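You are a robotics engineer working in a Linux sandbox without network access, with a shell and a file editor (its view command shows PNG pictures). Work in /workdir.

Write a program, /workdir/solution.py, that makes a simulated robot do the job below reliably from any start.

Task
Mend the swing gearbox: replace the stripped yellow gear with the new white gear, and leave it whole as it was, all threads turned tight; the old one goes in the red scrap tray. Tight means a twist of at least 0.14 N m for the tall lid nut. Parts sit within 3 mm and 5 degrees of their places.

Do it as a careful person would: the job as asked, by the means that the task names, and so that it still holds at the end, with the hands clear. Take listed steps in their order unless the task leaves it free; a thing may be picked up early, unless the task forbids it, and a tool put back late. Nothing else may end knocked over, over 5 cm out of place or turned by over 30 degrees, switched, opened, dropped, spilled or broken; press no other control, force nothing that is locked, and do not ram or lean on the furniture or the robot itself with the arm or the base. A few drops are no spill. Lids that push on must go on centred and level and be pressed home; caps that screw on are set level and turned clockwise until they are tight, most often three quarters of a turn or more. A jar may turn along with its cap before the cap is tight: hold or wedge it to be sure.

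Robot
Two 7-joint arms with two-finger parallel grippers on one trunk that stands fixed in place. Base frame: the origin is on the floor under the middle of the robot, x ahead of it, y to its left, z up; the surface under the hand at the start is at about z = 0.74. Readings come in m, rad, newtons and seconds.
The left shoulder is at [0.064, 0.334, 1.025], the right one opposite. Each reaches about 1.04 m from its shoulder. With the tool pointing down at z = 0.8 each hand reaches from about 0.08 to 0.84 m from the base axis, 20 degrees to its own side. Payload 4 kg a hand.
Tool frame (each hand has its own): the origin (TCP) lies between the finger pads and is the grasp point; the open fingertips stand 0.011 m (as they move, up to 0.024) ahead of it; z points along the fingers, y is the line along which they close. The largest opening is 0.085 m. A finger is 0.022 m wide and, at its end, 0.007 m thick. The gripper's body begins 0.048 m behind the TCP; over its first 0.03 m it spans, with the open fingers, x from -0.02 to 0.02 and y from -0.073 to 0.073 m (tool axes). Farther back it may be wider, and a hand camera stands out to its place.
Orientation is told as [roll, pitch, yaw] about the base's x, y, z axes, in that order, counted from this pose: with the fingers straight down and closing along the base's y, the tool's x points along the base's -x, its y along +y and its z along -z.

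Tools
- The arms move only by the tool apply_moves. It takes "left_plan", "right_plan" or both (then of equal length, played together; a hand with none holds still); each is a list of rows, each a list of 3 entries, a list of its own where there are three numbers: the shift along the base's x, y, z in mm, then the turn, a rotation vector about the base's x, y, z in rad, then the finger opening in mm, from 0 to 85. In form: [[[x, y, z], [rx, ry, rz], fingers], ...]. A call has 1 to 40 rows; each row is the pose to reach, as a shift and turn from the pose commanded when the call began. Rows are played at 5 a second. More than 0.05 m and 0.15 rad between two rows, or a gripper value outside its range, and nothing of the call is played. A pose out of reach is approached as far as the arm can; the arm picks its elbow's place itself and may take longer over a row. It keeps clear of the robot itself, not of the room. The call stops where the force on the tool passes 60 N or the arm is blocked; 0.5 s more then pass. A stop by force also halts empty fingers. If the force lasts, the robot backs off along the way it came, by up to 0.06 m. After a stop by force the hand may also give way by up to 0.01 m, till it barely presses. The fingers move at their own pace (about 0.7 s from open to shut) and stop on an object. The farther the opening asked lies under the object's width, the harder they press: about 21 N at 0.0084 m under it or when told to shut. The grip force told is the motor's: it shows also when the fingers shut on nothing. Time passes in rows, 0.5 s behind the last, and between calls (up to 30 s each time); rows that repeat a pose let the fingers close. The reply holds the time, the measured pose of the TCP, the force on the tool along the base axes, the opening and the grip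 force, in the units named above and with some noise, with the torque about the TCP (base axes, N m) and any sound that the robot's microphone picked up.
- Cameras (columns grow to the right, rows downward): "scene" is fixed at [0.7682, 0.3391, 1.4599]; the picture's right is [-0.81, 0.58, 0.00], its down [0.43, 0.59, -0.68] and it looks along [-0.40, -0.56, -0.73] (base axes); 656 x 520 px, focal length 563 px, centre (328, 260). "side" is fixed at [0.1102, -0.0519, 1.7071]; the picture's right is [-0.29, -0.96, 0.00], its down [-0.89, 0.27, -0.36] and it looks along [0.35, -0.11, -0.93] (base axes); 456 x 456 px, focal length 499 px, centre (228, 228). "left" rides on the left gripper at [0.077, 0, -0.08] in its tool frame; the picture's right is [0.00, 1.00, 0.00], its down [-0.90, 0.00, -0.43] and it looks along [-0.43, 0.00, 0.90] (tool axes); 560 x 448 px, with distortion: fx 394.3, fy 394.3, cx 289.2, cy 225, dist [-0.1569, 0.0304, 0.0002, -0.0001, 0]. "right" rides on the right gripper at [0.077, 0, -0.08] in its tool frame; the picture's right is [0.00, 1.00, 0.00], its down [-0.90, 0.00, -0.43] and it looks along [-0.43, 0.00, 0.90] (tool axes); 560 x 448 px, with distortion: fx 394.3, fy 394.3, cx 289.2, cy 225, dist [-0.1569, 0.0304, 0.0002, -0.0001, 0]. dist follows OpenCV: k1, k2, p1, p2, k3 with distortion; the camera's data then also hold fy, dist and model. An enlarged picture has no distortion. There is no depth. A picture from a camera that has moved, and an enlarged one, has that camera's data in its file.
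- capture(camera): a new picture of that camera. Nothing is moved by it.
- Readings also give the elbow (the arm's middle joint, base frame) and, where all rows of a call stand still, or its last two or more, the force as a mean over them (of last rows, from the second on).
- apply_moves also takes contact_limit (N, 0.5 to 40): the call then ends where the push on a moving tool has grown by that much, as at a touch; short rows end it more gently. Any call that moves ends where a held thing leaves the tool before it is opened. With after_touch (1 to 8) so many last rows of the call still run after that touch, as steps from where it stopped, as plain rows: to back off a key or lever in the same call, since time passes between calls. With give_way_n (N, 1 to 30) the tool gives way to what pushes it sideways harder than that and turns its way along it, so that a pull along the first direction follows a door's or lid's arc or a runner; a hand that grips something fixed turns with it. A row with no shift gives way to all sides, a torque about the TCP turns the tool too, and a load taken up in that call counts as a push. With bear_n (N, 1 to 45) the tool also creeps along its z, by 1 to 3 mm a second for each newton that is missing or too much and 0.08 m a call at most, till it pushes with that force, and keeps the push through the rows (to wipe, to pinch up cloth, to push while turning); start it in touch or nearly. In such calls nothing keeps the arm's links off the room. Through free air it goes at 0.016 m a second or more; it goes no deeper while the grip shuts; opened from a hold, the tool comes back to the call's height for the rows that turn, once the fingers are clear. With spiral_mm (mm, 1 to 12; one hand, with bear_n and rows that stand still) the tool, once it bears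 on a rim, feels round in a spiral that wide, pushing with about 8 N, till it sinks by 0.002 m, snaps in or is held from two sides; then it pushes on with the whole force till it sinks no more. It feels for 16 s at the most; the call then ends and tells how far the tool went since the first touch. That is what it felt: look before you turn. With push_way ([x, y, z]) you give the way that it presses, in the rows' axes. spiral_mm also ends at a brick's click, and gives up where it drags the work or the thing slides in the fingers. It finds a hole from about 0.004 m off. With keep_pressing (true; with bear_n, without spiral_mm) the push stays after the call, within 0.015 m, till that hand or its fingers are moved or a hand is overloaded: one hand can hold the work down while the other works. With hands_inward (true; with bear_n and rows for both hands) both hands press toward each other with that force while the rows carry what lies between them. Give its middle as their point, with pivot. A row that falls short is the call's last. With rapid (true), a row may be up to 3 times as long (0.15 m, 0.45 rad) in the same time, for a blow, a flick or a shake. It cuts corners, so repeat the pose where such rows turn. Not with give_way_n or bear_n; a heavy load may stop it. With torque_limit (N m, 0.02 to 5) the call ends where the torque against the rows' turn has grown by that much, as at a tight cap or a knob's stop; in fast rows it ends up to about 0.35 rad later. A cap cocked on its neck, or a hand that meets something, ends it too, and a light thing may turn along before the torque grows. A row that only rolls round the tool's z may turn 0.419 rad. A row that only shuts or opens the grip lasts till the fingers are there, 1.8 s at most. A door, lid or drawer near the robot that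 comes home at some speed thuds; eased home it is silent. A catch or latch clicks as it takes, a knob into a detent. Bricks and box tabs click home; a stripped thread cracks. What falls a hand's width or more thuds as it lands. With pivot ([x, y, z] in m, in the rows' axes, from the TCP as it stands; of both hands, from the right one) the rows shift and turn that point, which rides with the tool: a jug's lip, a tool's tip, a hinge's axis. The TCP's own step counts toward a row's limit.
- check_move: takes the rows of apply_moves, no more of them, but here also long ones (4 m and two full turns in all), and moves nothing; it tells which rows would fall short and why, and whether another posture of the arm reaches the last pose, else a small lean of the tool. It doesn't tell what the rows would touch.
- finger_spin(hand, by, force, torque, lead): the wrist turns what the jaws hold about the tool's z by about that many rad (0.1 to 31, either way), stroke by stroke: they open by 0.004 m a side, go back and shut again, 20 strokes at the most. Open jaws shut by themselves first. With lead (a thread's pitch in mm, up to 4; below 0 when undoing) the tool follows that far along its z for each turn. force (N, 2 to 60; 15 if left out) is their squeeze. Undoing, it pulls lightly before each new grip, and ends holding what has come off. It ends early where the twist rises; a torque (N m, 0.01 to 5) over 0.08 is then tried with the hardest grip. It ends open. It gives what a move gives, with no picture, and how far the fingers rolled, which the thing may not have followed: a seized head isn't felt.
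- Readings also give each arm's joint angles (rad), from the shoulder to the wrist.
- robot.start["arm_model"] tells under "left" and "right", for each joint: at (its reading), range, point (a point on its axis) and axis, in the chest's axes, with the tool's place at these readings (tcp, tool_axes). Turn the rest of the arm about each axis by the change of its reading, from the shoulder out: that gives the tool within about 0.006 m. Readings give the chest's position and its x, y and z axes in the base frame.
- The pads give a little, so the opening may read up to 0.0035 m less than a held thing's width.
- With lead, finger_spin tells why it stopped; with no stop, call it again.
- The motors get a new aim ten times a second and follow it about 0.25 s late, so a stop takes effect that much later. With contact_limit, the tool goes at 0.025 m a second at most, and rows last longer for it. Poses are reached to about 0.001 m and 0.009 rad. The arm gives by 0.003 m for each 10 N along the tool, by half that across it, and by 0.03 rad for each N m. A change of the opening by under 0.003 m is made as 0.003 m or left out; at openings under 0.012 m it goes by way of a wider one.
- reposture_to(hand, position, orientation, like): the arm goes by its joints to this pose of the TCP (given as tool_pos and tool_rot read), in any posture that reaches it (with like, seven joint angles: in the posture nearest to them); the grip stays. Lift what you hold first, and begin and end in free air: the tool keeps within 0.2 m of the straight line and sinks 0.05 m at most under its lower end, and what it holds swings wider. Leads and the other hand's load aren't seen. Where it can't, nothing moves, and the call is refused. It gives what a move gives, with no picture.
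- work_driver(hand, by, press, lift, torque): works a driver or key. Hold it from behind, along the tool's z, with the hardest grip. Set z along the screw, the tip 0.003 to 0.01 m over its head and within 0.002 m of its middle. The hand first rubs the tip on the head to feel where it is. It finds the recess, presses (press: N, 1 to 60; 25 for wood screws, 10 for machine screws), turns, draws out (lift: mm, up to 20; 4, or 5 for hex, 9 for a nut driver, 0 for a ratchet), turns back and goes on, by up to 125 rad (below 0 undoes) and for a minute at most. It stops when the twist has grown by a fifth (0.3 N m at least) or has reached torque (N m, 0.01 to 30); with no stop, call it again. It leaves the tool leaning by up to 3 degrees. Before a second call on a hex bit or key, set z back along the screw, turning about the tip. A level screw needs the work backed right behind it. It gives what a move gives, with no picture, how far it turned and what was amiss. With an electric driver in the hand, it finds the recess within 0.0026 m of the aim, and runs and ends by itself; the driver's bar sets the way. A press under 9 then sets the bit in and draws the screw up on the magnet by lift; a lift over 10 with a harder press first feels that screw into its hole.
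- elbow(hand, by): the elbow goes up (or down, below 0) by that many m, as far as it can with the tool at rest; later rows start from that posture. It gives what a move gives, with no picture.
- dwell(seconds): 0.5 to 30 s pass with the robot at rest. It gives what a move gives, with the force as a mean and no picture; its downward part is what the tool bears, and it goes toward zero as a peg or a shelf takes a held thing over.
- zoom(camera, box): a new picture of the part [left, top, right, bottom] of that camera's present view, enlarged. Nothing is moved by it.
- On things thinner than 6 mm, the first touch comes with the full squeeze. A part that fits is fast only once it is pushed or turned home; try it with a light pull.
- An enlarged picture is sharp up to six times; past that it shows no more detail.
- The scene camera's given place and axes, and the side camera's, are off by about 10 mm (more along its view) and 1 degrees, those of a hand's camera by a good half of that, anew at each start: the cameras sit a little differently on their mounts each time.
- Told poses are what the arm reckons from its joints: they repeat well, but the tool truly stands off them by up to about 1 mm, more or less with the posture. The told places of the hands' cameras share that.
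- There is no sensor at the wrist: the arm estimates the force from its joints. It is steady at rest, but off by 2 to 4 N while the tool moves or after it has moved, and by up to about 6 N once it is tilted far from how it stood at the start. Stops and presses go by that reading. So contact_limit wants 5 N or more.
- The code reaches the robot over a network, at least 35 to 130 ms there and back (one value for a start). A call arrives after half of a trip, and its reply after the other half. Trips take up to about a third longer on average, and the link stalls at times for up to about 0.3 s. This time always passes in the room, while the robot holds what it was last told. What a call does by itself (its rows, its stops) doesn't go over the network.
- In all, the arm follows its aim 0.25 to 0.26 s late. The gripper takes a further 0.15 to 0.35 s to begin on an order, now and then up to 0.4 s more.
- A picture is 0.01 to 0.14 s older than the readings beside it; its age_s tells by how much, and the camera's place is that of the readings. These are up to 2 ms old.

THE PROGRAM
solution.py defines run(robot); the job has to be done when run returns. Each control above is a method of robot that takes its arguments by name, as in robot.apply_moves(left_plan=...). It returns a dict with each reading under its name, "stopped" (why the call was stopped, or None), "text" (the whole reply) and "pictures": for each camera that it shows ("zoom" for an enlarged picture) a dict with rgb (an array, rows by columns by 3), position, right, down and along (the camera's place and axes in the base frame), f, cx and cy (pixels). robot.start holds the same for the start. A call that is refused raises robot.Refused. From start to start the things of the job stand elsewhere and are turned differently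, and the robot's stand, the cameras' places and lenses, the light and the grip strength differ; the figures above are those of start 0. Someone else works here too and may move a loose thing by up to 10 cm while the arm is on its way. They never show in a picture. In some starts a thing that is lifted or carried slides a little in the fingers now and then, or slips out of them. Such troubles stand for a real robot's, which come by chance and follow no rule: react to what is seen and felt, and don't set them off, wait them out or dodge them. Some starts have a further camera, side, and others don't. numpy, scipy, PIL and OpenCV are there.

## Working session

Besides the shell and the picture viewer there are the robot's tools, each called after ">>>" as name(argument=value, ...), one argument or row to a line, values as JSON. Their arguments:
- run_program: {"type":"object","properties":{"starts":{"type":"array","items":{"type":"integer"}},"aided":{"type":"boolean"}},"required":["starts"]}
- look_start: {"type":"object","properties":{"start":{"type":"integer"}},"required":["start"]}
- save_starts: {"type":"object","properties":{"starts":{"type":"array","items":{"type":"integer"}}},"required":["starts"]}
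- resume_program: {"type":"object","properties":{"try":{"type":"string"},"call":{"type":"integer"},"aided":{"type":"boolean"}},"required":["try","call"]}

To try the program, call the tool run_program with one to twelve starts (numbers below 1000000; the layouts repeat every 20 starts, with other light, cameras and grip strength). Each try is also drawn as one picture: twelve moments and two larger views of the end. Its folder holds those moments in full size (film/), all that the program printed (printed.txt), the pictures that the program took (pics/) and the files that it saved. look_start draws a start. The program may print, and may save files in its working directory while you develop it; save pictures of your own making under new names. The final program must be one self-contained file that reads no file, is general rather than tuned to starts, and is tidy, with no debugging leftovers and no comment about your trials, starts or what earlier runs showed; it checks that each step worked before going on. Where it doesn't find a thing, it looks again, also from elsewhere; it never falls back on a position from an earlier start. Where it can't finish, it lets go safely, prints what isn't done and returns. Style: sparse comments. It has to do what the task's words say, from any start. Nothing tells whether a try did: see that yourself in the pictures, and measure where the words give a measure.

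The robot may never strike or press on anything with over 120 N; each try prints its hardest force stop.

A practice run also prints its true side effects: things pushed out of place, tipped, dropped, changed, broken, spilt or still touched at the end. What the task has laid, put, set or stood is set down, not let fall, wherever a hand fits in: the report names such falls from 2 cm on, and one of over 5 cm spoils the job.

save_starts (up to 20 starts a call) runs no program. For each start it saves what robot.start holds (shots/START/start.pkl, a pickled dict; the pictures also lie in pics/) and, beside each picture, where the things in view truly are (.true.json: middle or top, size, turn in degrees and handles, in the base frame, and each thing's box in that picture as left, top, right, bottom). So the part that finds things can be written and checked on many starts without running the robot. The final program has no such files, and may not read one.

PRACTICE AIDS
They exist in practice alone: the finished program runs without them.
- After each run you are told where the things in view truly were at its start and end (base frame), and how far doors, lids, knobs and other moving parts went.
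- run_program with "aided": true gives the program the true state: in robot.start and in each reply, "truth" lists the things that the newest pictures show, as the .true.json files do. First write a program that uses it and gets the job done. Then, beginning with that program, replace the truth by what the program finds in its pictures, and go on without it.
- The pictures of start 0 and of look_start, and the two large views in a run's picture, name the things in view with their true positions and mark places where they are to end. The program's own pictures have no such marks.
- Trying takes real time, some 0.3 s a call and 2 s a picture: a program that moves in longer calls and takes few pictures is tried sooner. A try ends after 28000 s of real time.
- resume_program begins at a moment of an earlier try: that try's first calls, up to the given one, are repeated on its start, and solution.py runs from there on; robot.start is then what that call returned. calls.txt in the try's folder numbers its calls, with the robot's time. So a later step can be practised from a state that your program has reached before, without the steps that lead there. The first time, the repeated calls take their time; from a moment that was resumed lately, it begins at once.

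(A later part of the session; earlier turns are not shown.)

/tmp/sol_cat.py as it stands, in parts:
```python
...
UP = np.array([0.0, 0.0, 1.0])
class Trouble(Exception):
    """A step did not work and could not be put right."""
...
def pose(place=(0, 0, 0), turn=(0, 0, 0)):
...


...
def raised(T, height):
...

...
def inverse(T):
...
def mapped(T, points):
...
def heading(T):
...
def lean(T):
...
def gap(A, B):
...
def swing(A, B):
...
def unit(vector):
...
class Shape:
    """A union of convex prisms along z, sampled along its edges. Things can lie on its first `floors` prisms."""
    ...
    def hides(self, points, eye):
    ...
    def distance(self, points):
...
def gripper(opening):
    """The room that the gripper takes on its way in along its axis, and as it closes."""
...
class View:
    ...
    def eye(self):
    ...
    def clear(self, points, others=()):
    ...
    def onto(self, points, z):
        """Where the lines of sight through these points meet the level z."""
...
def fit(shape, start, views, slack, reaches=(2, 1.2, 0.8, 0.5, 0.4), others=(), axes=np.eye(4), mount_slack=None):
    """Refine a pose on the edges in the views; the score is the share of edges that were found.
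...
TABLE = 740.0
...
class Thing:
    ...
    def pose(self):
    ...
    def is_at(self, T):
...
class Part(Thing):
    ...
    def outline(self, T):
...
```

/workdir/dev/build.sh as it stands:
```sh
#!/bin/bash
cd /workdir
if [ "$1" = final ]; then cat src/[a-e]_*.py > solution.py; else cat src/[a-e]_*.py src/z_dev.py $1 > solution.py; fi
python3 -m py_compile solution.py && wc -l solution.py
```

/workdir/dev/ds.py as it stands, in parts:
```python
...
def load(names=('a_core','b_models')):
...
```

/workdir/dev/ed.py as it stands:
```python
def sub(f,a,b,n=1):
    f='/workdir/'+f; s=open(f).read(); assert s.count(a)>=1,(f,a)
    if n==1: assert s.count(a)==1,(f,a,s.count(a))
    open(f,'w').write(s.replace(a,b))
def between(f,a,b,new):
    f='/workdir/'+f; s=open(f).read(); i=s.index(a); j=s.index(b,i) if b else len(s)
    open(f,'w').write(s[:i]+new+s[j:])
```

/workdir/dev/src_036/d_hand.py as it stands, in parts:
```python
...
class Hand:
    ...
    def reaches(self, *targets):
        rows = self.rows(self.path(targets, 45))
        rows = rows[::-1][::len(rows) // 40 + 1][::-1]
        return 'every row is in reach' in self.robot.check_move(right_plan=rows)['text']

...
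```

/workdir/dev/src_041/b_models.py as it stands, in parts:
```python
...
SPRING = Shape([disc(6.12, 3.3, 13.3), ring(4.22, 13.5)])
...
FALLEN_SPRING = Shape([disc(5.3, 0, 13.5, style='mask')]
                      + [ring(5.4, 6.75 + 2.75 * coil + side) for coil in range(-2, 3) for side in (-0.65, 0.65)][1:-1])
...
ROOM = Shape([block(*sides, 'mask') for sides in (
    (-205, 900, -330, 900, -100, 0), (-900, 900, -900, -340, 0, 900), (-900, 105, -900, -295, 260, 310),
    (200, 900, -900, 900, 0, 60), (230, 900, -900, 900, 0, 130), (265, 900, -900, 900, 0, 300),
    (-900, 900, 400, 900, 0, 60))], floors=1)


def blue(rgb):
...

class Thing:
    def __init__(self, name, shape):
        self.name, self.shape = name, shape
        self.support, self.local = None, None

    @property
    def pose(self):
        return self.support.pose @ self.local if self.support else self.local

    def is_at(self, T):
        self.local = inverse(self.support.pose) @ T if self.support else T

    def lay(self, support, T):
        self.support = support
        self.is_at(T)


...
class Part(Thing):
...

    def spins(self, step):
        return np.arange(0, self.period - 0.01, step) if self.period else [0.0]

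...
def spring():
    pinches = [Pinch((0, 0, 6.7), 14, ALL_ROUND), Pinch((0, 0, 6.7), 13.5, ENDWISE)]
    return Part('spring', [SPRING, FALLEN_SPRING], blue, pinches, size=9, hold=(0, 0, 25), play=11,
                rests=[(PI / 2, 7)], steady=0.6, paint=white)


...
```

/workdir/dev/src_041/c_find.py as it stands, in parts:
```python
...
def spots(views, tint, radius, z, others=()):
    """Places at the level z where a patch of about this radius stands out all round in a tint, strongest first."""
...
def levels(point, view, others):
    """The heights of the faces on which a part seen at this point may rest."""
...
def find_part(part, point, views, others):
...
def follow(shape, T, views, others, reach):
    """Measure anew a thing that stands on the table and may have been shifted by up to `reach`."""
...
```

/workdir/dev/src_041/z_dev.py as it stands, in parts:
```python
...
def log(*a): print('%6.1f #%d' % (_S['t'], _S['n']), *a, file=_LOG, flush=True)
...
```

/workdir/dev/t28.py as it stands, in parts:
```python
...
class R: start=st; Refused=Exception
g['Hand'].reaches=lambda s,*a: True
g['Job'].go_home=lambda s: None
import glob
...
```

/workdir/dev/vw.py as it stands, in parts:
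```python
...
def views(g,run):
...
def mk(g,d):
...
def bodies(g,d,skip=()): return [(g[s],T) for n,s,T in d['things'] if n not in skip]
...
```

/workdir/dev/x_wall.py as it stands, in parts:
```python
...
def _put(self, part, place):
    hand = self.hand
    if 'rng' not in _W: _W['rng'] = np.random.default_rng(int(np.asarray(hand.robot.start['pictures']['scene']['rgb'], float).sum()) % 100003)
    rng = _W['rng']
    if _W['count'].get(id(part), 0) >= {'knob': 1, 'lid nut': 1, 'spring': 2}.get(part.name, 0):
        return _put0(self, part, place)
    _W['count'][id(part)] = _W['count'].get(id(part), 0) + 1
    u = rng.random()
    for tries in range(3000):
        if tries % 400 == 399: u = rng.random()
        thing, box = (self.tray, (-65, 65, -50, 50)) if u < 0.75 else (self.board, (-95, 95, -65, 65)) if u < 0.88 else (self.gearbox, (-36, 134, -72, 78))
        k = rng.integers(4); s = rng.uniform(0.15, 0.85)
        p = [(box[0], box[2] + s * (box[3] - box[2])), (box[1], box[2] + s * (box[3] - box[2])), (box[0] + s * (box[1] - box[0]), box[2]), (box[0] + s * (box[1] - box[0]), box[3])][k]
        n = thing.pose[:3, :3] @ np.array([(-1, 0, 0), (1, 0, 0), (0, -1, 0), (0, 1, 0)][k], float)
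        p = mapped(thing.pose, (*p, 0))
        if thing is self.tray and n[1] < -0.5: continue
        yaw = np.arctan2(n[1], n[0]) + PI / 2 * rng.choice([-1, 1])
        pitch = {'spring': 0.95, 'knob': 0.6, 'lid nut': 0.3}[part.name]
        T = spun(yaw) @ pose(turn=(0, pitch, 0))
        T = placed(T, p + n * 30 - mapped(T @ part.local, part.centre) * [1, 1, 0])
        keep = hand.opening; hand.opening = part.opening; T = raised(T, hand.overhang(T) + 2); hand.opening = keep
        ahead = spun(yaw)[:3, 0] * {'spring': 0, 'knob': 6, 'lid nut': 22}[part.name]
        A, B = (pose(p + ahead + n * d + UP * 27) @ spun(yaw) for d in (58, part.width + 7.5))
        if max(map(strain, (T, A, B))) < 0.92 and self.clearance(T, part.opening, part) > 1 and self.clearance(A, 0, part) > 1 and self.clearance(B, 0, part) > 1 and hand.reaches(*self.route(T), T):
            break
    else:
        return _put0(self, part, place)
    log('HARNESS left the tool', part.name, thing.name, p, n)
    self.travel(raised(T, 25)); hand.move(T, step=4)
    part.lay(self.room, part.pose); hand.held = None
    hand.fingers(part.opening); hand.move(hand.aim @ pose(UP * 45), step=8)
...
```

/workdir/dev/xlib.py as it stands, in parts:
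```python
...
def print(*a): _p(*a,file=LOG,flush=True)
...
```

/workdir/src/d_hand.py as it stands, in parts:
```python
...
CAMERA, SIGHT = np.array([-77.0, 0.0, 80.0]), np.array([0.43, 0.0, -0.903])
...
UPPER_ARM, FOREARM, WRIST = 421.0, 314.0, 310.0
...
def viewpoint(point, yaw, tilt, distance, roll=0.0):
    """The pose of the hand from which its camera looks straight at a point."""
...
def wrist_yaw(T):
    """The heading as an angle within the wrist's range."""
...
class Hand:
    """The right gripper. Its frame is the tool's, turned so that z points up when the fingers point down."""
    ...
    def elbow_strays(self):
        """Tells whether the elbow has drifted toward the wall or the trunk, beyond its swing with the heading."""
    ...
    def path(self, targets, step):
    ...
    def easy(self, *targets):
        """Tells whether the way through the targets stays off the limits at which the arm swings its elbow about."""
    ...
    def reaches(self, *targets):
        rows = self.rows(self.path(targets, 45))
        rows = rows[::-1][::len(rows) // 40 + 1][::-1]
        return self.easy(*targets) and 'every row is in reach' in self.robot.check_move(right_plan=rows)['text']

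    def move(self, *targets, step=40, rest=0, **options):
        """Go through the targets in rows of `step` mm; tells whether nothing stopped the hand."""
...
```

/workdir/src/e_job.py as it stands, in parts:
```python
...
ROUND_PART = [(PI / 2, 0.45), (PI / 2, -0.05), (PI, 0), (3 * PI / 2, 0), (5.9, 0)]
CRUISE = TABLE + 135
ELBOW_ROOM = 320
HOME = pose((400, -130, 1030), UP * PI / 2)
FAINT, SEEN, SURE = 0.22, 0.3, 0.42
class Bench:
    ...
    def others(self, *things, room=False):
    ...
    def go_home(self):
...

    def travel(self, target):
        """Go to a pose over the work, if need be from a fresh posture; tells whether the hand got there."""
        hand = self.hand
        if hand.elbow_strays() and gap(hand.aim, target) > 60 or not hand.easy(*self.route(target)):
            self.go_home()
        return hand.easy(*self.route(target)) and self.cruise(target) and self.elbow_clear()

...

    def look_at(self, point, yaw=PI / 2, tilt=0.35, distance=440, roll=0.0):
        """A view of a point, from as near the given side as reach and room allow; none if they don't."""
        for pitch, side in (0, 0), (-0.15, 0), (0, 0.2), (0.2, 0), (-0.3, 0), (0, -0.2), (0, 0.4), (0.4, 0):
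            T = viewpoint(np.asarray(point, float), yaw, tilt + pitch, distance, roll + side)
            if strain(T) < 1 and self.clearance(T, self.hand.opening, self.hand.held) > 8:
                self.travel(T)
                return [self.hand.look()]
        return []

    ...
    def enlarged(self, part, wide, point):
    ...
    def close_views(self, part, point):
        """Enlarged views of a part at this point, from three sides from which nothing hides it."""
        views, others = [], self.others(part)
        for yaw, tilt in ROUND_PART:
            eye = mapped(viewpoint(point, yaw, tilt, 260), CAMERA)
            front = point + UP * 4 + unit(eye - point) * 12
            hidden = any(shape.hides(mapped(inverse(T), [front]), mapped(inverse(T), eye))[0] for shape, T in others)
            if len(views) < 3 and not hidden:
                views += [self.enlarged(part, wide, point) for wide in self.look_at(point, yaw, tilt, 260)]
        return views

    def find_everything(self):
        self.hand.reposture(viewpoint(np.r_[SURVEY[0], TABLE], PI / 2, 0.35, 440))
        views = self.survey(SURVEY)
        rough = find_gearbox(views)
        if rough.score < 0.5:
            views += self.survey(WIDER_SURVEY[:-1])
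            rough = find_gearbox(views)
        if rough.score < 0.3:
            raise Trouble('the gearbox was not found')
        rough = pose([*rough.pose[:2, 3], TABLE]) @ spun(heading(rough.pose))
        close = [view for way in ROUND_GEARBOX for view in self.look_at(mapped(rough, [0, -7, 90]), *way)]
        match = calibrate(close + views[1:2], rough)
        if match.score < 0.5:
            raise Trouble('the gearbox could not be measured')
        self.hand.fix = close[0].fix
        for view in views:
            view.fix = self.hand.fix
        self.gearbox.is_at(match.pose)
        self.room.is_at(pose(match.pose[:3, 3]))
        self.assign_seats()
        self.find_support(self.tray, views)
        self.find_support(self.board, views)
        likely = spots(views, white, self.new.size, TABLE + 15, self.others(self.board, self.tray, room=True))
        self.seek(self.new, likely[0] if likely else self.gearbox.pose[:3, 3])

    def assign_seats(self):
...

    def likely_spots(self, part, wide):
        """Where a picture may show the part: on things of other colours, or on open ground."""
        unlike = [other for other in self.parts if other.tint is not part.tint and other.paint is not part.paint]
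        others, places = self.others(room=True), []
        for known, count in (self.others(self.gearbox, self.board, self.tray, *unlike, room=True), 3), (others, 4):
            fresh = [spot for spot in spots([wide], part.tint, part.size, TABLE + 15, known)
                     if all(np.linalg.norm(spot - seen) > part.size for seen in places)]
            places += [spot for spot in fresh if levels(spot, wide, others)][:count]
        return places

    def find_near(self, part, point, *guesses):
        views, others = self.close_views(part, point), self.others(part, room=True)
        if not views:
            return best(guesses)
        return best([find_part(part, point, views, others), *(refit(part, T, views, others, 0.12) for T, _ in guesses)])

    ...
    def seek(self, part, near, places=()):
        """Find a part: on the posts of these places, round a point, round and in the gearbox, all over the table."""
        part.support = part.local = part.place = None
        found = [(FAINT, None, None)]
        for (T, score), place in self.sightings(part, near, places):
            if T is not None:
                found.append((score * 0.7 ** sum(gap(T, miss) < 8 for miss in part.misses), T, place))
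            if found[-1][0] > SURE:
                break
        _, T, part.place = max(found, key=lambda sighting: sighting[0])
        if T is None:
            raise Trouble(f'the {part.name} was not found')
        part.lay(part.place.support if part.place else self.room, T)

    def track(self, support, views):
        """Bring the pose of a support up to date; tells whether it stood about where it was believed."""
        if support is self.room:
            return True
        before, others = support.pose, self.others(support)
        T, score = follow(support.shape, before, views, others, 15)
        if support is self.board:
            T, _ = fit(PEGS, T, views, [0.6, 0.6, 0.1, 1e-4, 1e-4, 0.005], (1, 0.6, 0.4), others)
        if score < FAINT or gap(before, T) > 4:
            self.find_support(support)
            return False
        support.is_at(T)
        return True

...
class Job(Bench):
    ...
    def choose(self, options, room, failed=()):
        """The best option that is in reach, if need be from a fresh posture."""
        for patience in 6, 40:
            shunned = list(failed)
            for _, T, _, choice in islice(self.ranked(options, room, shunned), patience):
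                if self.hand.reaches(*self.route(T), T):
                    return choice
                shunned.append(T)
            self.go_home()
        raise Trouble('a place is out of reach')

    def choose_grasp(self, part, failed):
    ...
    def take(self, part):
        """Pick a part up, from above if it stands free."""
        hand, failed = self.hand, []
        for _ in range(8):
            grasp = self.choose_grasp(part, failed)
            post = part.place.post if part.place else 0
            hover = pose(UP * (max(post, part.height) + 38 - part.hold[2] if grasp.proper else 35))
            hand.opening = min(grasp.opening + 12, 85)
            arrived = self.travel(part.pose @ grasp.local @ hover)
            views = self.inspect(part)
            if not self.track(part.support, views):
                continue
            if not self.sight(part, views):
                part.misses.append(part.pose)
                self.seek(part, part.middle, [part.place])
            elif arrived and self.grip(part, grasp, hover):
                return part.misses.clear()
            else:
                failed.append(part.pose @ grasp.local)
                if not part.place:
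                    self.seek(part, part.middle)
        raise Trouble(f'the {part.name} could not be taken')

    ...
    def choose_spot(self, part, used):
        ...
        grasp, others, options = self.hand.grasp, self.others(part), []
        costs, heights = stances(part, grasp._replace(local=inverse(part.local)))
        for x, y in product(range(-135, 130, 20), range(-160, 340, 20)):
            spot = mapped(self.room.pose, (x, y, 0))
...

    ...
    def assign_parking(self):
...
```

View /tmp/m.png

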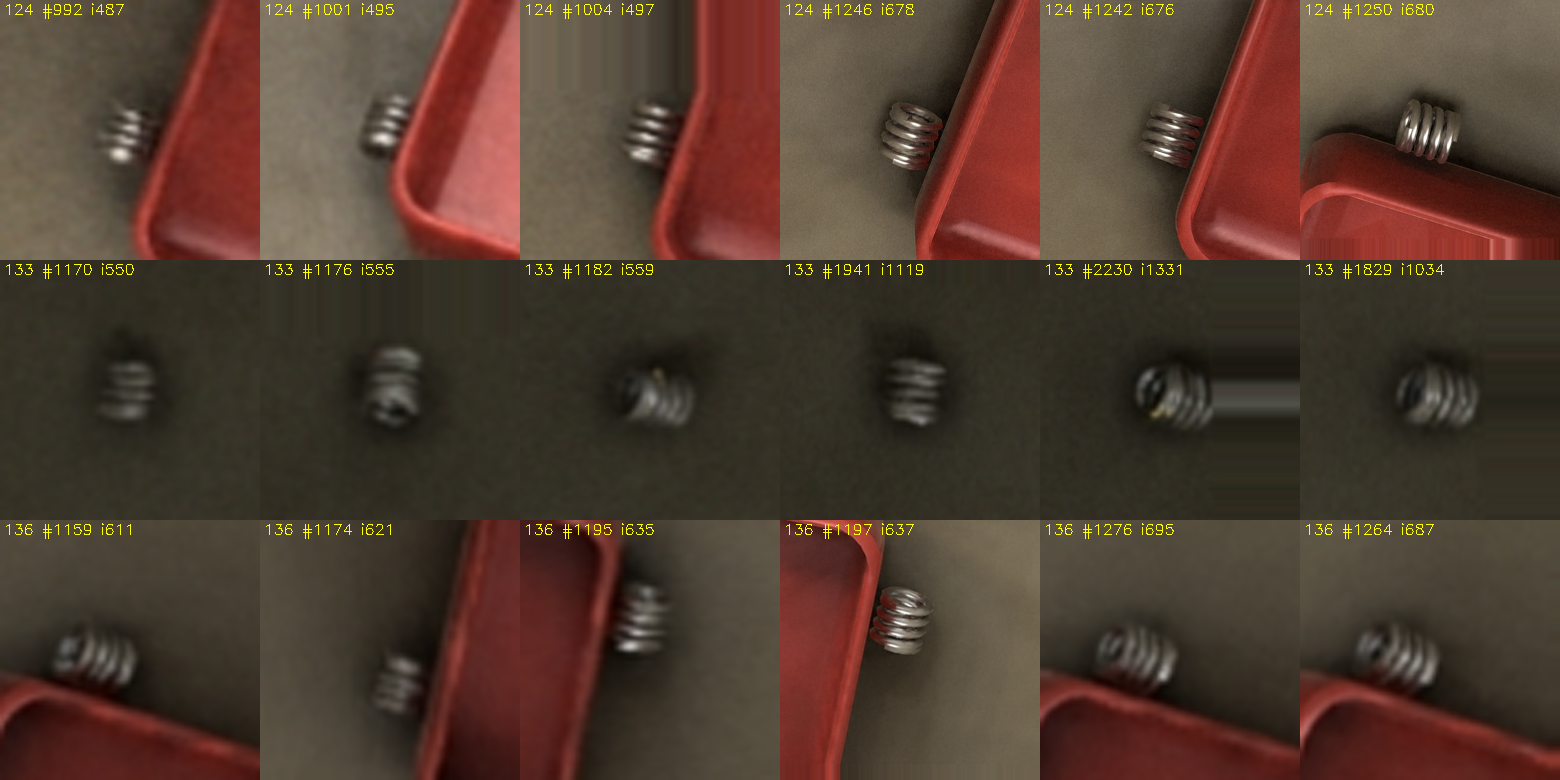

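```bash
cd /workdir; cat > dev/mkwide.py <<'E'
"""wide search views with the true place of the part that is sought"""
import sys,pickle,glob; sys.path.insert(0,'/workdir/dev')
from vw import *
g=load(); C=[]
NAME={'knob':'blue swing knob','lid nut':'tall lid nut','spring':'clutch spring','lid':'gearbox lid','old gear':'stripped yellow gear','new gear':'new white gear'}
for f in sorted(glob.glob('/workdir/runs/03[6-9]*/views.pkl')+glob.glob('/workdir/runs/04*/views.pkl')):
    V=pickle.load(open(f,'rb')); count={}
    for i,d in enumerate(V):
        if 'dist' not in d['pic'] or not d.get('truth') or d['n']<45: continue
        names=[n for n,s,T in d['things']]
        miss=[k for k in NAME if names.count(k)<(2 if k=='lid nut' else 1)]
        if len(miss)!=1: continue
        k=miss[0]
        for t in d['truth']:
            if t['name']==NAME[k] and 'centre' in t:
                p=np.array(t['centre'])*1000
                if any(n==k and np.linalg.norm(T[:3,3]+[0,0,20]-p)<12 for n,s,T in d['things']) or p[2]>790 or p[2]<730: continue
                v=mk(g,d)
                if v.eye[2]-p[2]<340 or not v.clear(p[None]+[0,0,6],bodies(g,d))[0]: continue
                key=(k,tuple((p/15).round())); count[key]=count.get(key,0)+1
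                if count[key]<=4: C.append(dict(run=f.split('/')[-2],i=i,kind=k,p=p,d=d))
pickle.dump(C,open('/tmp/wide.pkl','wb'))
import collections; print(collections.Counter(c['kind'] for c in C))
E
python3 dev/mkwide.py
cat > dev/t29.py <<'E'
import sys,pickle,time; sys.path.insert(0,'/workdir/dev')
from vw import *
g=load(('a_core','b_models','c_find','d_hand','e_job')); globals().update({k:v for k,v in g.items() if not k.startswith('__') and k not in('views',)})
st=pickle.load(open('/workdir/shots/1/start.pkl','rb'))
class R: start=st; Refused=Exception
C=pickle.load(open('/tmp/wide.pkl','rb'))
def setup(c):
    job=Job(R); th=list(c['d']['things']); part=None
    for t in job.things:
        m=[x for x in th if x[0]==t.name]
        if m: t.is_at(m[0][2]); th=[x for x in th if x is not m[0]]
        else: part=t
    job.room.is_at(pose(job.gearbox.pose[:3,3])); return job,part,mk(g,c['d'])
def rank(places,v,c,size):
    r=[k for k,s in enumerate(places) if np.linalg.norm(v.onto(c['p'],s[2])-s)<size+3]
    return r[0] if r else 9
if __name__=='__main__':
  for kind in sys.argv[1].split(','):
    out=[]; last=None
    for c in C:
        if c['kind']!=kind: continue
        job,part,v=setup(c)
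        key=(c['run'],tuple((c['p']/15).round()))
        out.append((' ' if key!=last else '')+str(rank(job.likely_spots(part,v),v,c,part.size))); last=key
    s=''.join(out); print(kind,s,'| missed',s.count('9'),'of',len(out),flush=True)
E
(OMP_NUM_THREADS=1 python3 dev/t29.py spring > /tmp/a.txt 2>&1 & OMP_NUM_THREADS=1 python3 dev/t29.py "knob,lid nut,lid,old gear,new gear" > /tmp/b.txt 2>&1; wait); cat /tmp/a.txt /tmp/b.txt
```

```text
Counter({'lid nut': 89, 'spring': 58, 'knob': 56, 'new gear': 29, 'old gear': 4, 'lid': 2})
spring  0 2 2 3523 3333 10 221 3 2 1 1 3 2 5544 0 9999 996 9999 223 2 3 1 1 1 1 111 9999 9999 | missed 18 of 58
knob  00 00 0000 000 00 0 0 000 0 0 1000 0000 0 0000 00 0 0 0000 0 0 00 0000 0 0009 0 0 | missed 1 of 56
lid nut  0 0 0 0 00 0 1 5 0 0 0 0 00 0 0 0 0000 0000 0 0 0000 0000 0 0 0000 0 0 0000 0 0 0000 0 0 0000 0 0 00 00 0 0101 0 0 0 0 0 0 1010 0 0 0110 0 0 | missed 0 of 89
lid  0 0 | missed 0 of 2
old gear  0000 | missed 0 of 4
new gear  0 0 0 0 0333 0 0 0 0 0 0 0 0 0 0 0 0 0 0 0 0 0 0 0 0 0 | missed 0 of 29
```

```bash
cd /workdir; cat > dev/t30.py <<'E'
import sys; sys.path.insert(0,'/workdir/dev')
from t29 import *
def tex(rgb,s=1.0):
    L=np.log(rgb[...,2].clip(0)+12); return np.abs(L-cv2.GaussianBlur(L,(0,0),s))
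def bg(rgb): return 150*(rgb[...,2]-rgb[...,1])/(rgb[...,1]+10)
def br(rgb): return 150*(rgb[...,2]-rgb[...,0])/(rgb[...,0]+10)
def bm(rgb): return 150*rgb[...,2]/(rgb.max(-1)+10)
T={'blue':blue,'bg':bg,'br':br,'bm':bm,'tex':lambda r:200*tex(r),'bm+tex':lambda r:bm(r)+200*tex(r),'bm+tex/2':lambda r:bm(r)+100*tex(r),'bg+tex':lambda r:bg(r)+150*tex(r),
 'logb':lambda r:50*np.log(r[...,2].clip(0)+12), 'bm+logb':lambda r:bm(r)+25*np.log(r[...,2].clip(0)+12)}
S=[(c,*setup(c)) for c in C if c['kind']=='spring']
for name in sys.argv[1].split(','):
    a=b=''; last=None
    for c,job,part,v in S:
        key=(c['run'],tuple((c['p']/15).round())); others=job.others(room=True)
        res=[]
        for known in job.others(job.gearbox,job.board,job.tray,room=True),others:
            pl=[s for s in spots([v],T[name],part.size,TABLE+15,known) if levels(s,v,others)][:9]
            res.append((' ' if key!=last else '')+str(rank(pl,v,c,part.size)))
        a+=res[0]; b+=res[1]; last=key
    print('%-9s all '%name,a,a.count('9')); print('%-9s open'%'',b,b.count('9'),flush=True)
E
(OMP_NUM_THREADS=1 python3 dev/t30.py blue,bg,br,bm,tex > /tmp/a.txt 2>&1 & OMP_NUM_THREADS=1 python3 dev/t30.py bm+tex,bm+tex/2,bg+tex,logb,bm+logb > /tmp/b.txt 2>&1; wait); cat /tmp/a.txt /tmp/b.txt
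```

```text
Still running in the background as job /tmp/bash_jobs.1000/8188ca967631 (pid 12490).
```

```bash
cd /workdir; python3 - <<'E'
import sys; sys.path.insert(0,'dev')
from ed import *
f='src/e_job.py'
sub('src/b_models.py',"""    (-900, 900, 400, 900, 0, 60))], floors=1)
""","""    (-900, 900, 400, 900, 0, 60))], floors=1)
WALLS = Shape(ROOM.prisms[1:])
""")
sub('src/d_hand.py',"return self.easy(*targets) and 'every row is in reach' in self.robot.check_move(right_plan=rows)['text']",
 "return 'every row is in reach' in self.robot.check_move(right_plan=rows)['text']")
sub(f,"ELBOW_ROOM = 320\n","WRIST_ROOM, ELBOW_ROOM = 150, 320\n")
between(f,"    def travel(self, target):","    def look_at(",'''    def passable(self, target, *further):
        """Tells whether the way to a pose is easy on the arm and clear of wall, sill and leaflet."""
        hand, way = self.hand, [*self.route(target), target, *further]
        if not hand.easy(*way):
            return False
        poses = [] if self.room.local is None else [inverse(self.room.pose) @ T for T in hand.path(way, 20)]
        return all(WALLS.distance(mapped(T, gripper(round(hand.opening)).points)) > 0 for T in poses)

    def off_wall(self, point, room):
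        return self.room.local is None or point[1] > self.room.pose[1, 3] - room

    def elbow_clear(self):
        return self.off_wall(self.hand.elbow, ELBOW_ROOM)

    def travel(self, target):
        """Go to a pose over the work, if need be from a fresh posture; tells whether the hand got there."""
        hand = self.hand
        if hand.elbow_strays() and gap(hand.aim, target) > 60 or not self.elbow_clear() or not self.passable(target):
            self.go_home()
        return self.passable(target) and self.cruise(target) and self.elbow_clear()

    def traverse(self, route, rest=0):
        """Follow a route; toward the wall in short stages, with an eye on the elbow."""
        hand = self.hand
        if self.off_wall(mapped(route[-1], UP * WRIST), WRIST_ROOM):
            return hand.move(*route, rest=rest)
        poses = hand.path(route, 40) + route[-1:] * rest
        return all(hand.move(*poses[i:i + 4]) and self.elbow_clear() for i in range(0, len(poses), 4))

    def cruise(self, target):
        hand, route = self.hand, self.route(target)
        if np.hypot(*(target - hand.aim)[:2, 3]) < 4 and swing(hand.aim, target) < 0.1:
            arrived = hand.move(target, step=5, rest=1, contact_limit=10)
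        elif gap(route[1], target) < 1:
            arrived = self.traverse(route, rest=2)
        else:
            arrived = self.traverse(route) and self.elbow_clear() and hand.move(target, step=5, rest=1, contact_limit=10)
        if not arrived:
            hand.move(raised(hand.aim, 25), rest=2)
        return arrived

''')
sub(f,"if self.hand.reaches(*self.route(T), T):","if self.passable(T @ pose(UP * 35), T) and self.hand.reaches(*self.route(T), T):")
between(f,"        views, others = [], self.others(part)\n        for yaw, tilt in ROUND_PART","    def find_everything",'''        wides, views, others = [], [], self.others(part)
        for yaw, tilt in ROUND_PART:
            eye = mapped(viewpoint(point, yaw, tilt, 260), CAMERA)
            front = point + UP * 4 + unit(eye - point) * 12
            hidden = any(shape.hides(mapped(inverse(T), [front]), mapped(inverse(T), eye))[0] for shape, T in others)
            for wide in self.look_at(point, yaw, tilt, 260) if len(views) < 3 and not hidden else ():
                wides.append(wide)
                views.append(self.enlarged(part, wide, point))
        self.check_neighbours(point, wides)
        return views

    def check_neighbours(self, point, views):
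        """Measure anew the tray and the board where they stand next to a point, as fingers may have pushed them."""
        for thing in self.tray, self.board:
            if views and thing.shape.distance(mapped(inverse(thing.pose), [point])) < 35:
                T, score = follow(thing.shape, thing.pose, views, self.others(thing), 15)
                if score > SEEN:
                    thing.is_at(T)

''')
sub(f,"range(-160, 340, 20)","range(-80, 340, 20)")
E
awk 'length>120' src/[a-e]*.py; cat /tmp/a.txt /tmp/b.txt
```

```text
            arrived = self.traverse(route) and self.elbow_clear() and hand.move(target, step=5, rest=1, contact_limit=10)
blue      all   0 2 2 6524 4555 10 221 4 2 1 1 1 1 9999 0 9999 999 9999 223 2 3 1 1 1 1 111 9999 9999 23
          open  0 1 1 1313 2222 00 000 2 1 0 0 1 1 5544 0 9999 994 9999 212 1 3 0 1 1 1 111 9999 9999 18
bg        all   9 1 1 1922 2222 01 000 1 5 5 2 2 2 9999 2 9999 999 9999 093 2 1 0 1 2 9 001 4001 9999 23
          open  9 1 1 1922 2222 00 000 2 7 7 4 2 0 9999 2 9999 999 9999 093 2 1 0 1 2 9 001 0001 9999 23
br        all   1 7 7 3755 4444 22 111 3 9 9 7 4 3 9999 4 2120 999 9999 229 2 3 2 1 5 9 124 9214 9999 20
          open  0 4 3 1642 2222 00 000 1 7 7 3 2 1 9989 3 2020 997 5999 216 1 3 0 1 2 6 124 4001 9394 10
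bm        all   1 9 9 2973 4444 26 111 7 9 9 9 5 9 9999 9 1100 999 9999 239 3 2 8 1 9 9 014 3213 9999 26
          open  0 9 9 0931 3223 11 000 4 9 9 8 3 4 9999 9 1000 999 9999 224 2 2 4 1 4 9 014 0001 9393 20
tex       all   0 1 1 9889 8986 99 411 0 0 0 3 5 0 9999 0 9999 740 2963 989 4 9 0 4 9 0 632 2996 3006 20
          open  0 1 1 9659 6445 99 111 0 0 0 3 4 0 3522 0 9379 899 2964 989 1 9 0 4 9 0 632 3795 4299 16
bm+tex    all   1 1 1 2210 2222 23 111 0 2 2 3 3 2 9999 1 4112 182 1532 225 2 2 2 1 5 2 111 2111 1243 4
          open  0 0 0 0000 0000 00 000 0 1 1 1 1 0 6855 0 2112 040 0100 213 1 2 0 1 1 1 111 0011 0010 0
bm+tex/2  all   1 1 1 2423 3233 22 111 1 3 3 4 3 2 9999 2 2910 295 3963 224 2 2 2 1 4 3 111 3222 5497 8
          open  0 0 0 0301 1011 00 000 0 1 1 1 1 1 5946 0 2112 191 0420 212 1 2 0 1 1 1 111 0011 1051 2
bg+tex    all   0 0 0 2002 1111 02 000 0 0 0 1 0 0 8987 0 7899 020 0900 224 1 2 0 1 5 0 001 0012 6004 4
          open  0 0 0 0001 1111 00 000 0 0 0 1 0 0 6944 0 4399 030 0600 214 1 2 0 1 2 0 001 0011 3296 4
logb      all   9 9 9 5996 9999 99 999 9 9 9 9 9 9 9999 9 9999 999 9999 999 9 9 9 9 9 9 999 9956 9999 54
          open  9 9 9 1990 9999 99 998 9 9 9 9 9 9 9999 9 9999 999 9999 999 9 9 9 9 9 9 999 6201 9589 49
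```

```bash
cd /workdir; python3 - <<'E'
import sys; sys.path.insert(0,'dev')
from ed import *
sub('dev/t30.py',"S=[(c","""T.update(a=lambda r:bm(r)+300*tex(r), b=lambda r:bm(r)+350*tex(r,0.7), c=lambda r:(bm(r)+bg(r))/2+220*tex(r), d=lambda r:bm(r)+160*tex(r,1.6))
S=[(c""")
sub('src/e_job.py',"""        else:
            arrived = self.traverse(route) and self.elbow_clear() and hand.move(target, step=5, rest=1, contact_limit=10)
""","""        else:
            arrived = self.traverse(route) and self.elbow_clear()
            arrived = arrived and hand.move(target, step=5, rest=1, contact_limit=10)
""")
E
(OMP_NUM_THREADS=1 python3 dev/t30.py a,b > /tmp/a.txt 2>&1 & OMP_NUM_THREADS=1 python3 dev/t30.py c,d > /tmp/b.txt 2>&1; wait); cat /tmp/a.txt /tmp/b.txt
```

```text
a         all   0 0 0 2102 2222 27 100 0 1 1 1 2 1 9999 0 9119 031 1312 224 2 3 0 1 6 0 121 2011 1122 6
          open  0 0 0 0000 0000 03 000 0 1 1 1 1 0 4645 0 7116 020 0200 213 1 3 0 1 2 0 121 0011 0010 0
b         all   1 1 0 2200 2222 22 111 0 2 2 3 3 2 9999 1 4112 172 1332 225 2 2 2 1 5 0 111 2021 1123 4
          open  0 0 0 0000 0000 00 000 0 1 1 1 1 0 6855 0 2112 040 0100 213 1 2 0 1 1 0 111 0011 0010 0
c         all   0 0 0 1000 1121 14 100 0 1 1 1 2 1 9997 0 9149 020 1210 223 1 3 0 1 7 0 121 2011 1002 5
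          open  0 0 0 0000 1111 01 000 0 1 1 1 1 0 3433 0 8219 010 0100 213 1 3 0 1 3 0 121 0011 0000 1
d         all   0 1 0 1000 2222 29 100 0 1 1 4 2 1 9999 0 6192 082 1822 223 1 3 0 1 7 1 121 2011 1053 6
          open  0 0 0 0000 0000 05 000 0 1 1 1 1 0 5744 0 3163 080 0200 213 1 3 0 1 2 0 121 0011 0020 0
```

```bash
cd /workdir; python3 - <<'E'
import sys; sys.path.insert(0,'dev')
from ed import *
sub('src/b_models.py',"""class Thing:
""","""def steel(rgb):
    \"\"\"Grey with glints, in light and in shadow alike.\"\"\"
    light = np.log(rgb[..., 2].clip(0) + 12)
    glint = np.abs(light - cv2.GaussianBlur(light, (0, 0), 1))
    return 220 * glint + 300 * np.minimum(0.55, rgb[..., 2] / (rgb[..., 0] + rgb[..., 1] + 20))


class Thing:
""")
sub('src/b_models.py',"[SPRING, FALLEN_SPRING], blue, pinches","[SPRING, FALLEN_SPRING], steel, pinches")
between('src/e_job.py',"    def likely_spots","    def find_near",'''    def likely_spots(self, part, wide):
        """Where a picture may show the part: on open ground, or on things of other colours."""
        unlike = [other for other in self.parts if other.paint is not part.paint]
        others, places = self.others(room=True), []
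        for known, count in (others, 4), (self.others(self.gearbox, self.board, self.tray, *unlike, room=True), 3):
            fresh = [spot for spot in spots([wide], part.tint, part.size, TABLE + 15, known)
                     if all(np.linalg.norm(spot - seen) > part.size for seen in places)]
            places += [spot for spot in fresh if levels(spot, wide, others)][:count]
        return places

''')
E
(OMP_NUM_THREADS=1 python3 dev/t29.py spring > /tmp/a.txt 2>&1 & OMP_NUM_THREADS=1 python3 dev/t29.py "knob,lid nut,lid,old gear,new gear" > /tmp/b.txt 2>&1; wait); cat /tmp/a.txt /tmp/b.txt
```

```text
spring  0 0 0 0101 1121 00 000 0 1 1 1 1 0 9999 0 9112 010 0100 213 1 2 0 1 2 0 111 0011 0011 | missed 5 of 58
knob  00 00 0000 000 00 0 0 000 0 0 0000 0000 0 0000 00 0 0 0000 0 0 00 0000 0 0009 0 0 | missed 1 of 56
lid nut  0 0 0 0 00 0 0 5 0 0 0 0 00 0 0 0 0000 0000 0 0 0000 0000 0 0 0000 0 0 0000 0 0 0000 0 0 0000 0 0 00 00 0 0000 0 0 0 0 0 0 0000 0 0 0000 0 0 | missed 0 of 89
lid  0 0 | missed 0 of 2
old gear  0000 | missed 0 of 4
new gear  0 0 0 0 0001 0 0 0 0 0 0 0 0 0 0 0 0 0 0 0 0 0 0 0 0 0 | missed 0 of 29
```

```bash
cd /workdir; cat > dev/t31.py <<'E'
import sys; sys.path.insert(0,'/workdir/dev')
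from t29 import *
seen=[]
for c in C:
    if c['kind']=='spring':
        key=(c['run'],tuple((c['p']/15).round()))
        if key not in seen: seen.append(key); last=c
print(seen[14],seen[16])
for run,P,idx in ('042_start136',(490,-325,746),[637]),('042_start124',(427,-323,746),[676,678,680]):
    V=pickle.load(open(f'/workdir/runs/{run}/views.pkl','rb'))
    job,part,v=setup(dict(d=V[idx[0]])); vs=[mk(g,V[i]) for i in idx]
    wides=[mk(g,V[max(j for j in range(i) if 'dist' in V[j]['pic'])]) for i in idx]
    for k in range(2):
        for views in [vs[:1],vs][:len(vs)]:
            m=find_part(part,np.array(P,float),views,job.others(part,room=True))
            print(run,k,len(views),'%.2f'%m.score,mapped(m.pose,part.centre),lean(m.pose).round(2),[round(fit(part.outline(m.pose),m.pose,[w],[.3]*3+[1e-3]*3,(.7,.45),job.others(part)).score,2) for w in views])
        b=job.tray.pose; job.check_neighbours(np.array(P,float),wides); print('tray moved',(job.tray.pose-b)[:3,3],heading(job.tray.pose@inverse(b)))
E
OMP_NUM_THREADS=1 python3 dev/t31.py
```

```text
('037_start117', (np.float64(26.0), np.float64(-2.0), np.float64(50.0))) ('042_start124', (np.float64(28.0), np.float64(-21.0), np.float64(50.0)))
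042_start136 0 1 0.50 [ 488.689 -317.85   745.75 ] 1.57 [np.float32(0.57)]
tray moved [-0.881 -3.027  0.006] 0.09829238244999845
042_start136 1 1 0.42 [ 488.894 -316.275  749.94 ] 1.55 [np.float32(0.48)]
tray moved [-0.002  0.002  0.006] 8.575015199646847e-05
042_start124 0 1 0.45 [ 426.883 -322.401  746.82 ] 1.64 [np.float32(0.57)]
042_start124 0 3 0.44 [ 426.966 -322.436  748.291] 1.55 [np.float32(0.48), np.float32(0.57), np.float32(0.59)]
tray moved [ 1.392 -4.716  0.006] 0.1135199950251191
042_start124 1 1 0.45 [ 426.883 -322.401  746.82 ] 1.64 [np.float32(0.57)]
042_start124 1 3 0.44 [ 426.966 -322.436  748.291] 1.55 [np.float32(0.48), np.float32(0.57), np.float32(0.59)]
tray moved [-0.011  0.001  0.006] -0.00016431654485990686
```

```bash
cd /workdir; python3 - <<'E'
import sys; sys.path.insert(0,'dev')
from ed import *
f='src/e_job.py'
sub('src/b_models.py',"""    def spins(self, step):""","""    def missed(self, T):
        \"\"\"How often the part was believed to be at this pose and not got.\"\"\"
        return sum(gap(T, miss) < 8 for miss in self.misses)

    def spins(self, step):""")
sub(f,"score * 0.7 ** sum(gap(T, miss) < 8 for miss in part.misses)","score * 0.7 ** part.missed(T)")
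sub(f,"""            grasp = self.choose_grasp(part, failed)
            post =""","""            try:
                grasp = self.choose_grasp(part, failed)
            except Trouble:
                if part.place or part.missed(part.pose):
                    raise
                self.seek_again(part)
                continue
            post =""")
sub(f,"""                part.misses.append(part.pose)
                self.seek(part, part.middle, [part.place])
""","""                self.seek_again(part)
""")
sub(f,"""    def track(self, support, views):""","""    def seek_again(self, part):
        part.misses.append(part.pose)
        self.seek(part, part.middle, [part.place])

    def track(self, support, views):""")
sub('dev/t27.py',"g['Hand'].reaches=lambda s,*a: True","g['Hand'].reaches=lambda s,*a: True\ng['Job'].go_home=lambda s: None")
sub('dev/t27.py',"    job=Job(R)\n","    job=Job(R); job.hand.aim=job.hand.pose=HOME; job.hand.wrist=-1.7\n")
sub('dev/t28.py',"    job=Job(R);","    job=Job(R); job.hand.aim=job.hand.pose=HOME; job.hand.wrist=-1.7;")
E
(OMP_NUM_THREADS=1 timeout 500 python3 dev/t27.py nut,new 6 > /tmp/a.txt 2>&1 & OMP_NUM_THREADS=1 timeout 500 python3 dev/t27.py spring,knob 6 > /tmp/b.txt 2>&1; wait); cat /tmp/a.txt /tmp/b.txt | sed -E 's/ y[0-9.]+//g; s/ s[0-9.]+//g; s/ +/ /g' | cut -c1-230
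```

```text
nut [ 4. 278. 8.] [w11 l0.30 c1.9 -> [-114. -1.] l1.10 t0.02] DONE 5s
nut [-23. 222. 20.] [w20 l0.30 c1.5 -> [-114. 17.] l1.10 t0.02] DONE 2s
nut [76. 92. 8.] [w40 l0.15 c-2.5 -> [-143. 22.] l0.00 t1.57] [w20 l0.30 c0.8 -> [-114. 14.] l1.10 t0.02] DONE 18s
nut [-14. -90. 8.] [w11 l0.00 c1.3 -> [-136. 15.] l0.00 t1.42] [w20 l0.30 c0.8 -> [-114. 14.] l1.10 t0.02] DONE 23s
nut [-89. -32. 8.] [w20 l0.39 c1.3 -> [-113. 21.] l1.10 t0.01] DONE 5s
nut [-66. 68. 8.] [w11 l0.30 c1.0 -> [-114. -1.] l1.10 t0.02] DONE 7s
new [138. 176. 17.] DONE 2s
new [-67. -78. 17.] [w32 l0.00 c2.1 -> [-115. 4.] l0.45 t0.17] DONE 16s
new [ 5. -98. 17.] DONE 3s
new [ 83. 126. 17.] [w15 l0.30 c0.1 -> [-113. 15.] l0.30 t0.02] DONE 35s
new [-138. 88. 17.] DONE 2s
new [106. 117. 17.] [w15 l0.00 c0.3 -> [-114. 7.] l0.60 t0.02] DONE 40s
spring [ 4. 278. 7.] [w14 l0.00 c2.2 -> [-94. -3.] l1.10 t0.47] DONE 2s
spring [-23. 222. 19.] [w14 l0.00 c1.7 -> [-94. -6.] l1.10 t0.47] DONE 1s
spring [76. 92. 7.] [w14 l0.00 c1.6 -> [-143. 22.] l0.00 t1.57] [w14 l0.00 c2.2 -> [-94. -6.] l1.10 t0.47] DONE 6s
spring [-14. -90. 7.] [w14 l0.00 c0.6 -> [-136. 15.] l0.00 t1.57] [w14 l0.00 c2.2 -> [-94. -6.] l1.10 t0.47] DONE 4s
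spring [-89. -32. 7.] [w14 l0.00 c2.2 -> [-94. -6.] l1.10 t0.47] DONE 2s
spring [-66. 68. 7.] [w14 l0.00 c2.2 -> [-94. -6.] l1.10 t0.47] DONE 2s
knob [138. 176. 10.] [w25 l0.15 c1.6 -> [-135. 20.] l0.00 t1.57] [w20 l0.76 c1.1 -> [-128. -15.] l0.75 t0.07] DONE 4s
knob [-67. -78. 10.] [w20 l0.00 c3.1 -> [-134. 24.] l0.00 t1.57] [w20 l0.75 c0.8 -> [-129. -13.] l0.75 t0.07] DONE 6s
knob [ 5. -98. 10.] [w25 l0.30 c-0.2 -> [-130. 19.] l0.00 t1.57] [w20 l0.75 c1.5 -> [-128. -15.] l0.75 t0.07] DONE 35s
knob [ 83. 126. 10.] [w25 l0.00 c3.1 -> [-135. 20.] l0.00 t1.57] [w20 l0.75 c0.8 -> [-129. -13.] l0.75 t0.07] DONE 8s
knob [-138. 88. 10.] [w20 l0.75 c0.8 -> [-129. -13.] l0.75 t0.07] DONE 2s
knob [106. 117. 10.] [w25 l0.15 c1.6 -> [-135. 20.] l0.00 t1.57] [w20 l0.76 c1.1 -> [-128. -15.] l0.75 t0.07] DONE 4s
```

```bash
cd /workdir; cat > dev/t32.py <<'E'
import sys,glob; sys.path.insert(0,'/workdir/dev')
from t29 import *
g['Hand'].reaches=lambda s,*a: True
homes=[0]
def gh(s): homes[0]+=1; s.hand.aim=HOME; s.hand.wrist=-1.7
g['Job'].go_home=gh
for f in sorted(sum((glob.glob(f'/workdir/runs/{p}*/views.pkl') for p in sys.argv[1].split(',')),[])):
    V=pickle.load(open(f,'rb')); th={n:P for n,s,P in V[-1]['things']}
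    job=Job(R)
    for t in job.gearbox,job.board,job.tray: t.is_at(th[t.name])
    job.room.is_at(pose(job.gearbox.pose[:3,3])); job.assign_seats(); gh(job); homes[0]=0
    job.assign_parking(); y=(job.tray.pose@job.old.parking.local-job.room.pose)[1,3]
    W=[d for d in V if 'dist' in d['pic']]; direct=[];never=[];staged=0;seen=set()
    for a,b in zip(W[9:],W[10:]):
        key=tuple(np.r_[(a['aim'][:3,3]/20).round(),(b['aim'][:3,3]/20).round()])
        if key in seen: continue
        seen.add(key)
        job.hand.opening=b['w']; job.hand.aim=a['aim']; job.hand.wrist=wrist_yaw(a['aim'])-3.3
        staged+=not job.off_wall(mapped(b['aim'],UP*WRIST),WRIST_ROOM)
        if job.hand.easy(*job.route(b['aim'])) and not job.passable(b['aim']):
            job.hand.aim=HOME; job.hand.wrist=-1.7
            (direct if job.passable(b['aim']) else never).append(b['n'])
    print(f.split('/')[-2],'tray y %.0f spot %.0f'%((job.tray.pose-job.room.pose)[1,3],y),'homes',homes[0],'looks',len(seen),'staged',staged,'via home',direct,'never',never,flush=True)
E
(OMP_NUM_THREADS=1 timeout 550 python3 dev/t32.py 035,042_start127 > /tmp/a.txt 2>&1 & OMP_NUM_THREADS=1 timeout 550 python3 dev/t32.py 036,037,040 > /tmp/b.txt 2>&1; wait); cat /tmp/a.txt /tmp/b.txt | cut -c1-170
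```

```text
035_start60 tray y -185 spot -185 homes 0 looks 41 staged 2 via home [] never []
035_start61 tray y -223 spot -223 homes 0 looks 46 staged 2 via home [] never []
035_start62 tray y -170 spot -170 homes 0 looks 48 staged 2 via home [] never []
035_start63 tray y -183 spot -183 homes 0 looks 58 staged 2 via home [] never []
035_start64 tray y -168 spot -168 homes 0 looks 44 staged 2 via home [] never []
035_start65 tray y -176 spot -170 homes 0 looks 63 staged 2 via home [] never []
035_start66 tray y -189 spot -184 homes 0 looks 47 staged 2 via home [] never []
035_start67 tray y -175 spot -165 homes 0 looks 40 staged 2 via home [] never []
035_start68 tray y -166 spot -166 homes 0 looks 49 staged 4 via home [] never [43]
035_start69 tray y -236 spot -236 homes 0 looks 46 staged 2 via home [] never []
035_start70 tray y -209 spot -209 homes 0 looks 61 staged 2 via home [] never []
035_start71 tray y -225 spot -225 homes 0 looks 42 staged 2 via home [] never []
042_start127 tray y -176 spot -166 homes 0 looks 186 staged 8 via home [372, 509] never [369, 504]
036_start0 tray y -185 spot -185 homes 0 looks 42 staged 4 via home [] never []
036_start11 tray y -225 spot -225 homes 0 looks 71 staged 3 via home [] never []
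036_start12 tray y -202 spot -202 homes 0 looks 111 staged 6 via home [] never []
036_start13 tray y -219 spot -219 homes 0 looks 120 staged 3 via home [] never []
036_start14 tray y -205 spot -205 homes 0 looks 105 staged 2 via home [] never []
036_start16 tray y -172 spot -172 homes 0 looks 55 staged 2 via home [] never []
036_start7 tray y -176 spot -176 homes 0 looks 129 staged 2 via home [] never []
036_start9 tray y -237 spot -237 homes 0 looks 208 staged 8 via home [] never []
037_start101 tray y -223 spot -223 homes 0 looks 65 staged 2 via home [] never []
037_start103 tray y -167 spot -167 homes 0 looks 87 staged 2 via home [] never [509]
037_start106 tray y -189 spot -184 homes 0 looks 90 staged 6 via home [290] never [276]
037_start108 tray y -166 spot -166 homes 0 looks 229 staged 5 via home [] never [1342]
037_start110 tray y -206 spot -206 homes 0 looks 110 staged 2 via home [] never []
037_start112 tray y -202 spot -202 homes 0 looks 112 staged 2 via home [] never []
037_start115 tray y -227 spot -227 homes 0 looks 53 staged 2 via home [] never []
037_start117 tray y -160 spot -160 homes 0 looks 62 staged 2 via home [] never []
040_start104 tray y -168 spot -168 homes 0 looks 81 staged 2 via home [] never []
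040_start105 tray y -177 spot -171 homes 0 looks 81 staged 2 via home [] never []
040_start109 tray y -236 spot -236 homes 0 looks 87 staged 3 via home [] never []
```

```bash
cd /workdir; python3 - <<'E'
import sys; sys.path.insert(0,'dev')
from ed import *
f='dev/x_wall.py'
sub(f,"{'knob': 1, 'lid nut': 1, 'spring': 2}.get(part.name, 0)","{'lid nut': int(part is self.nuts[0]), 'spring': 1}.get(part.name, 0)")
sub(f,"if u < 0.75 else","if u < 0.99 else")
sub(f,"part.width + 7.5","part.width + 8.3")
open(f,'a').write('''
_look0 = Hand.look
def _look(self):
    if _S['n'] > 900: raise Trouble('harness cap')
    return _look0(self)
Hand.look = _look
''')
E
cp -r src dev/src_043; dev/build.sh dev/x_wall.py
```

```text
1677 solution.py
```

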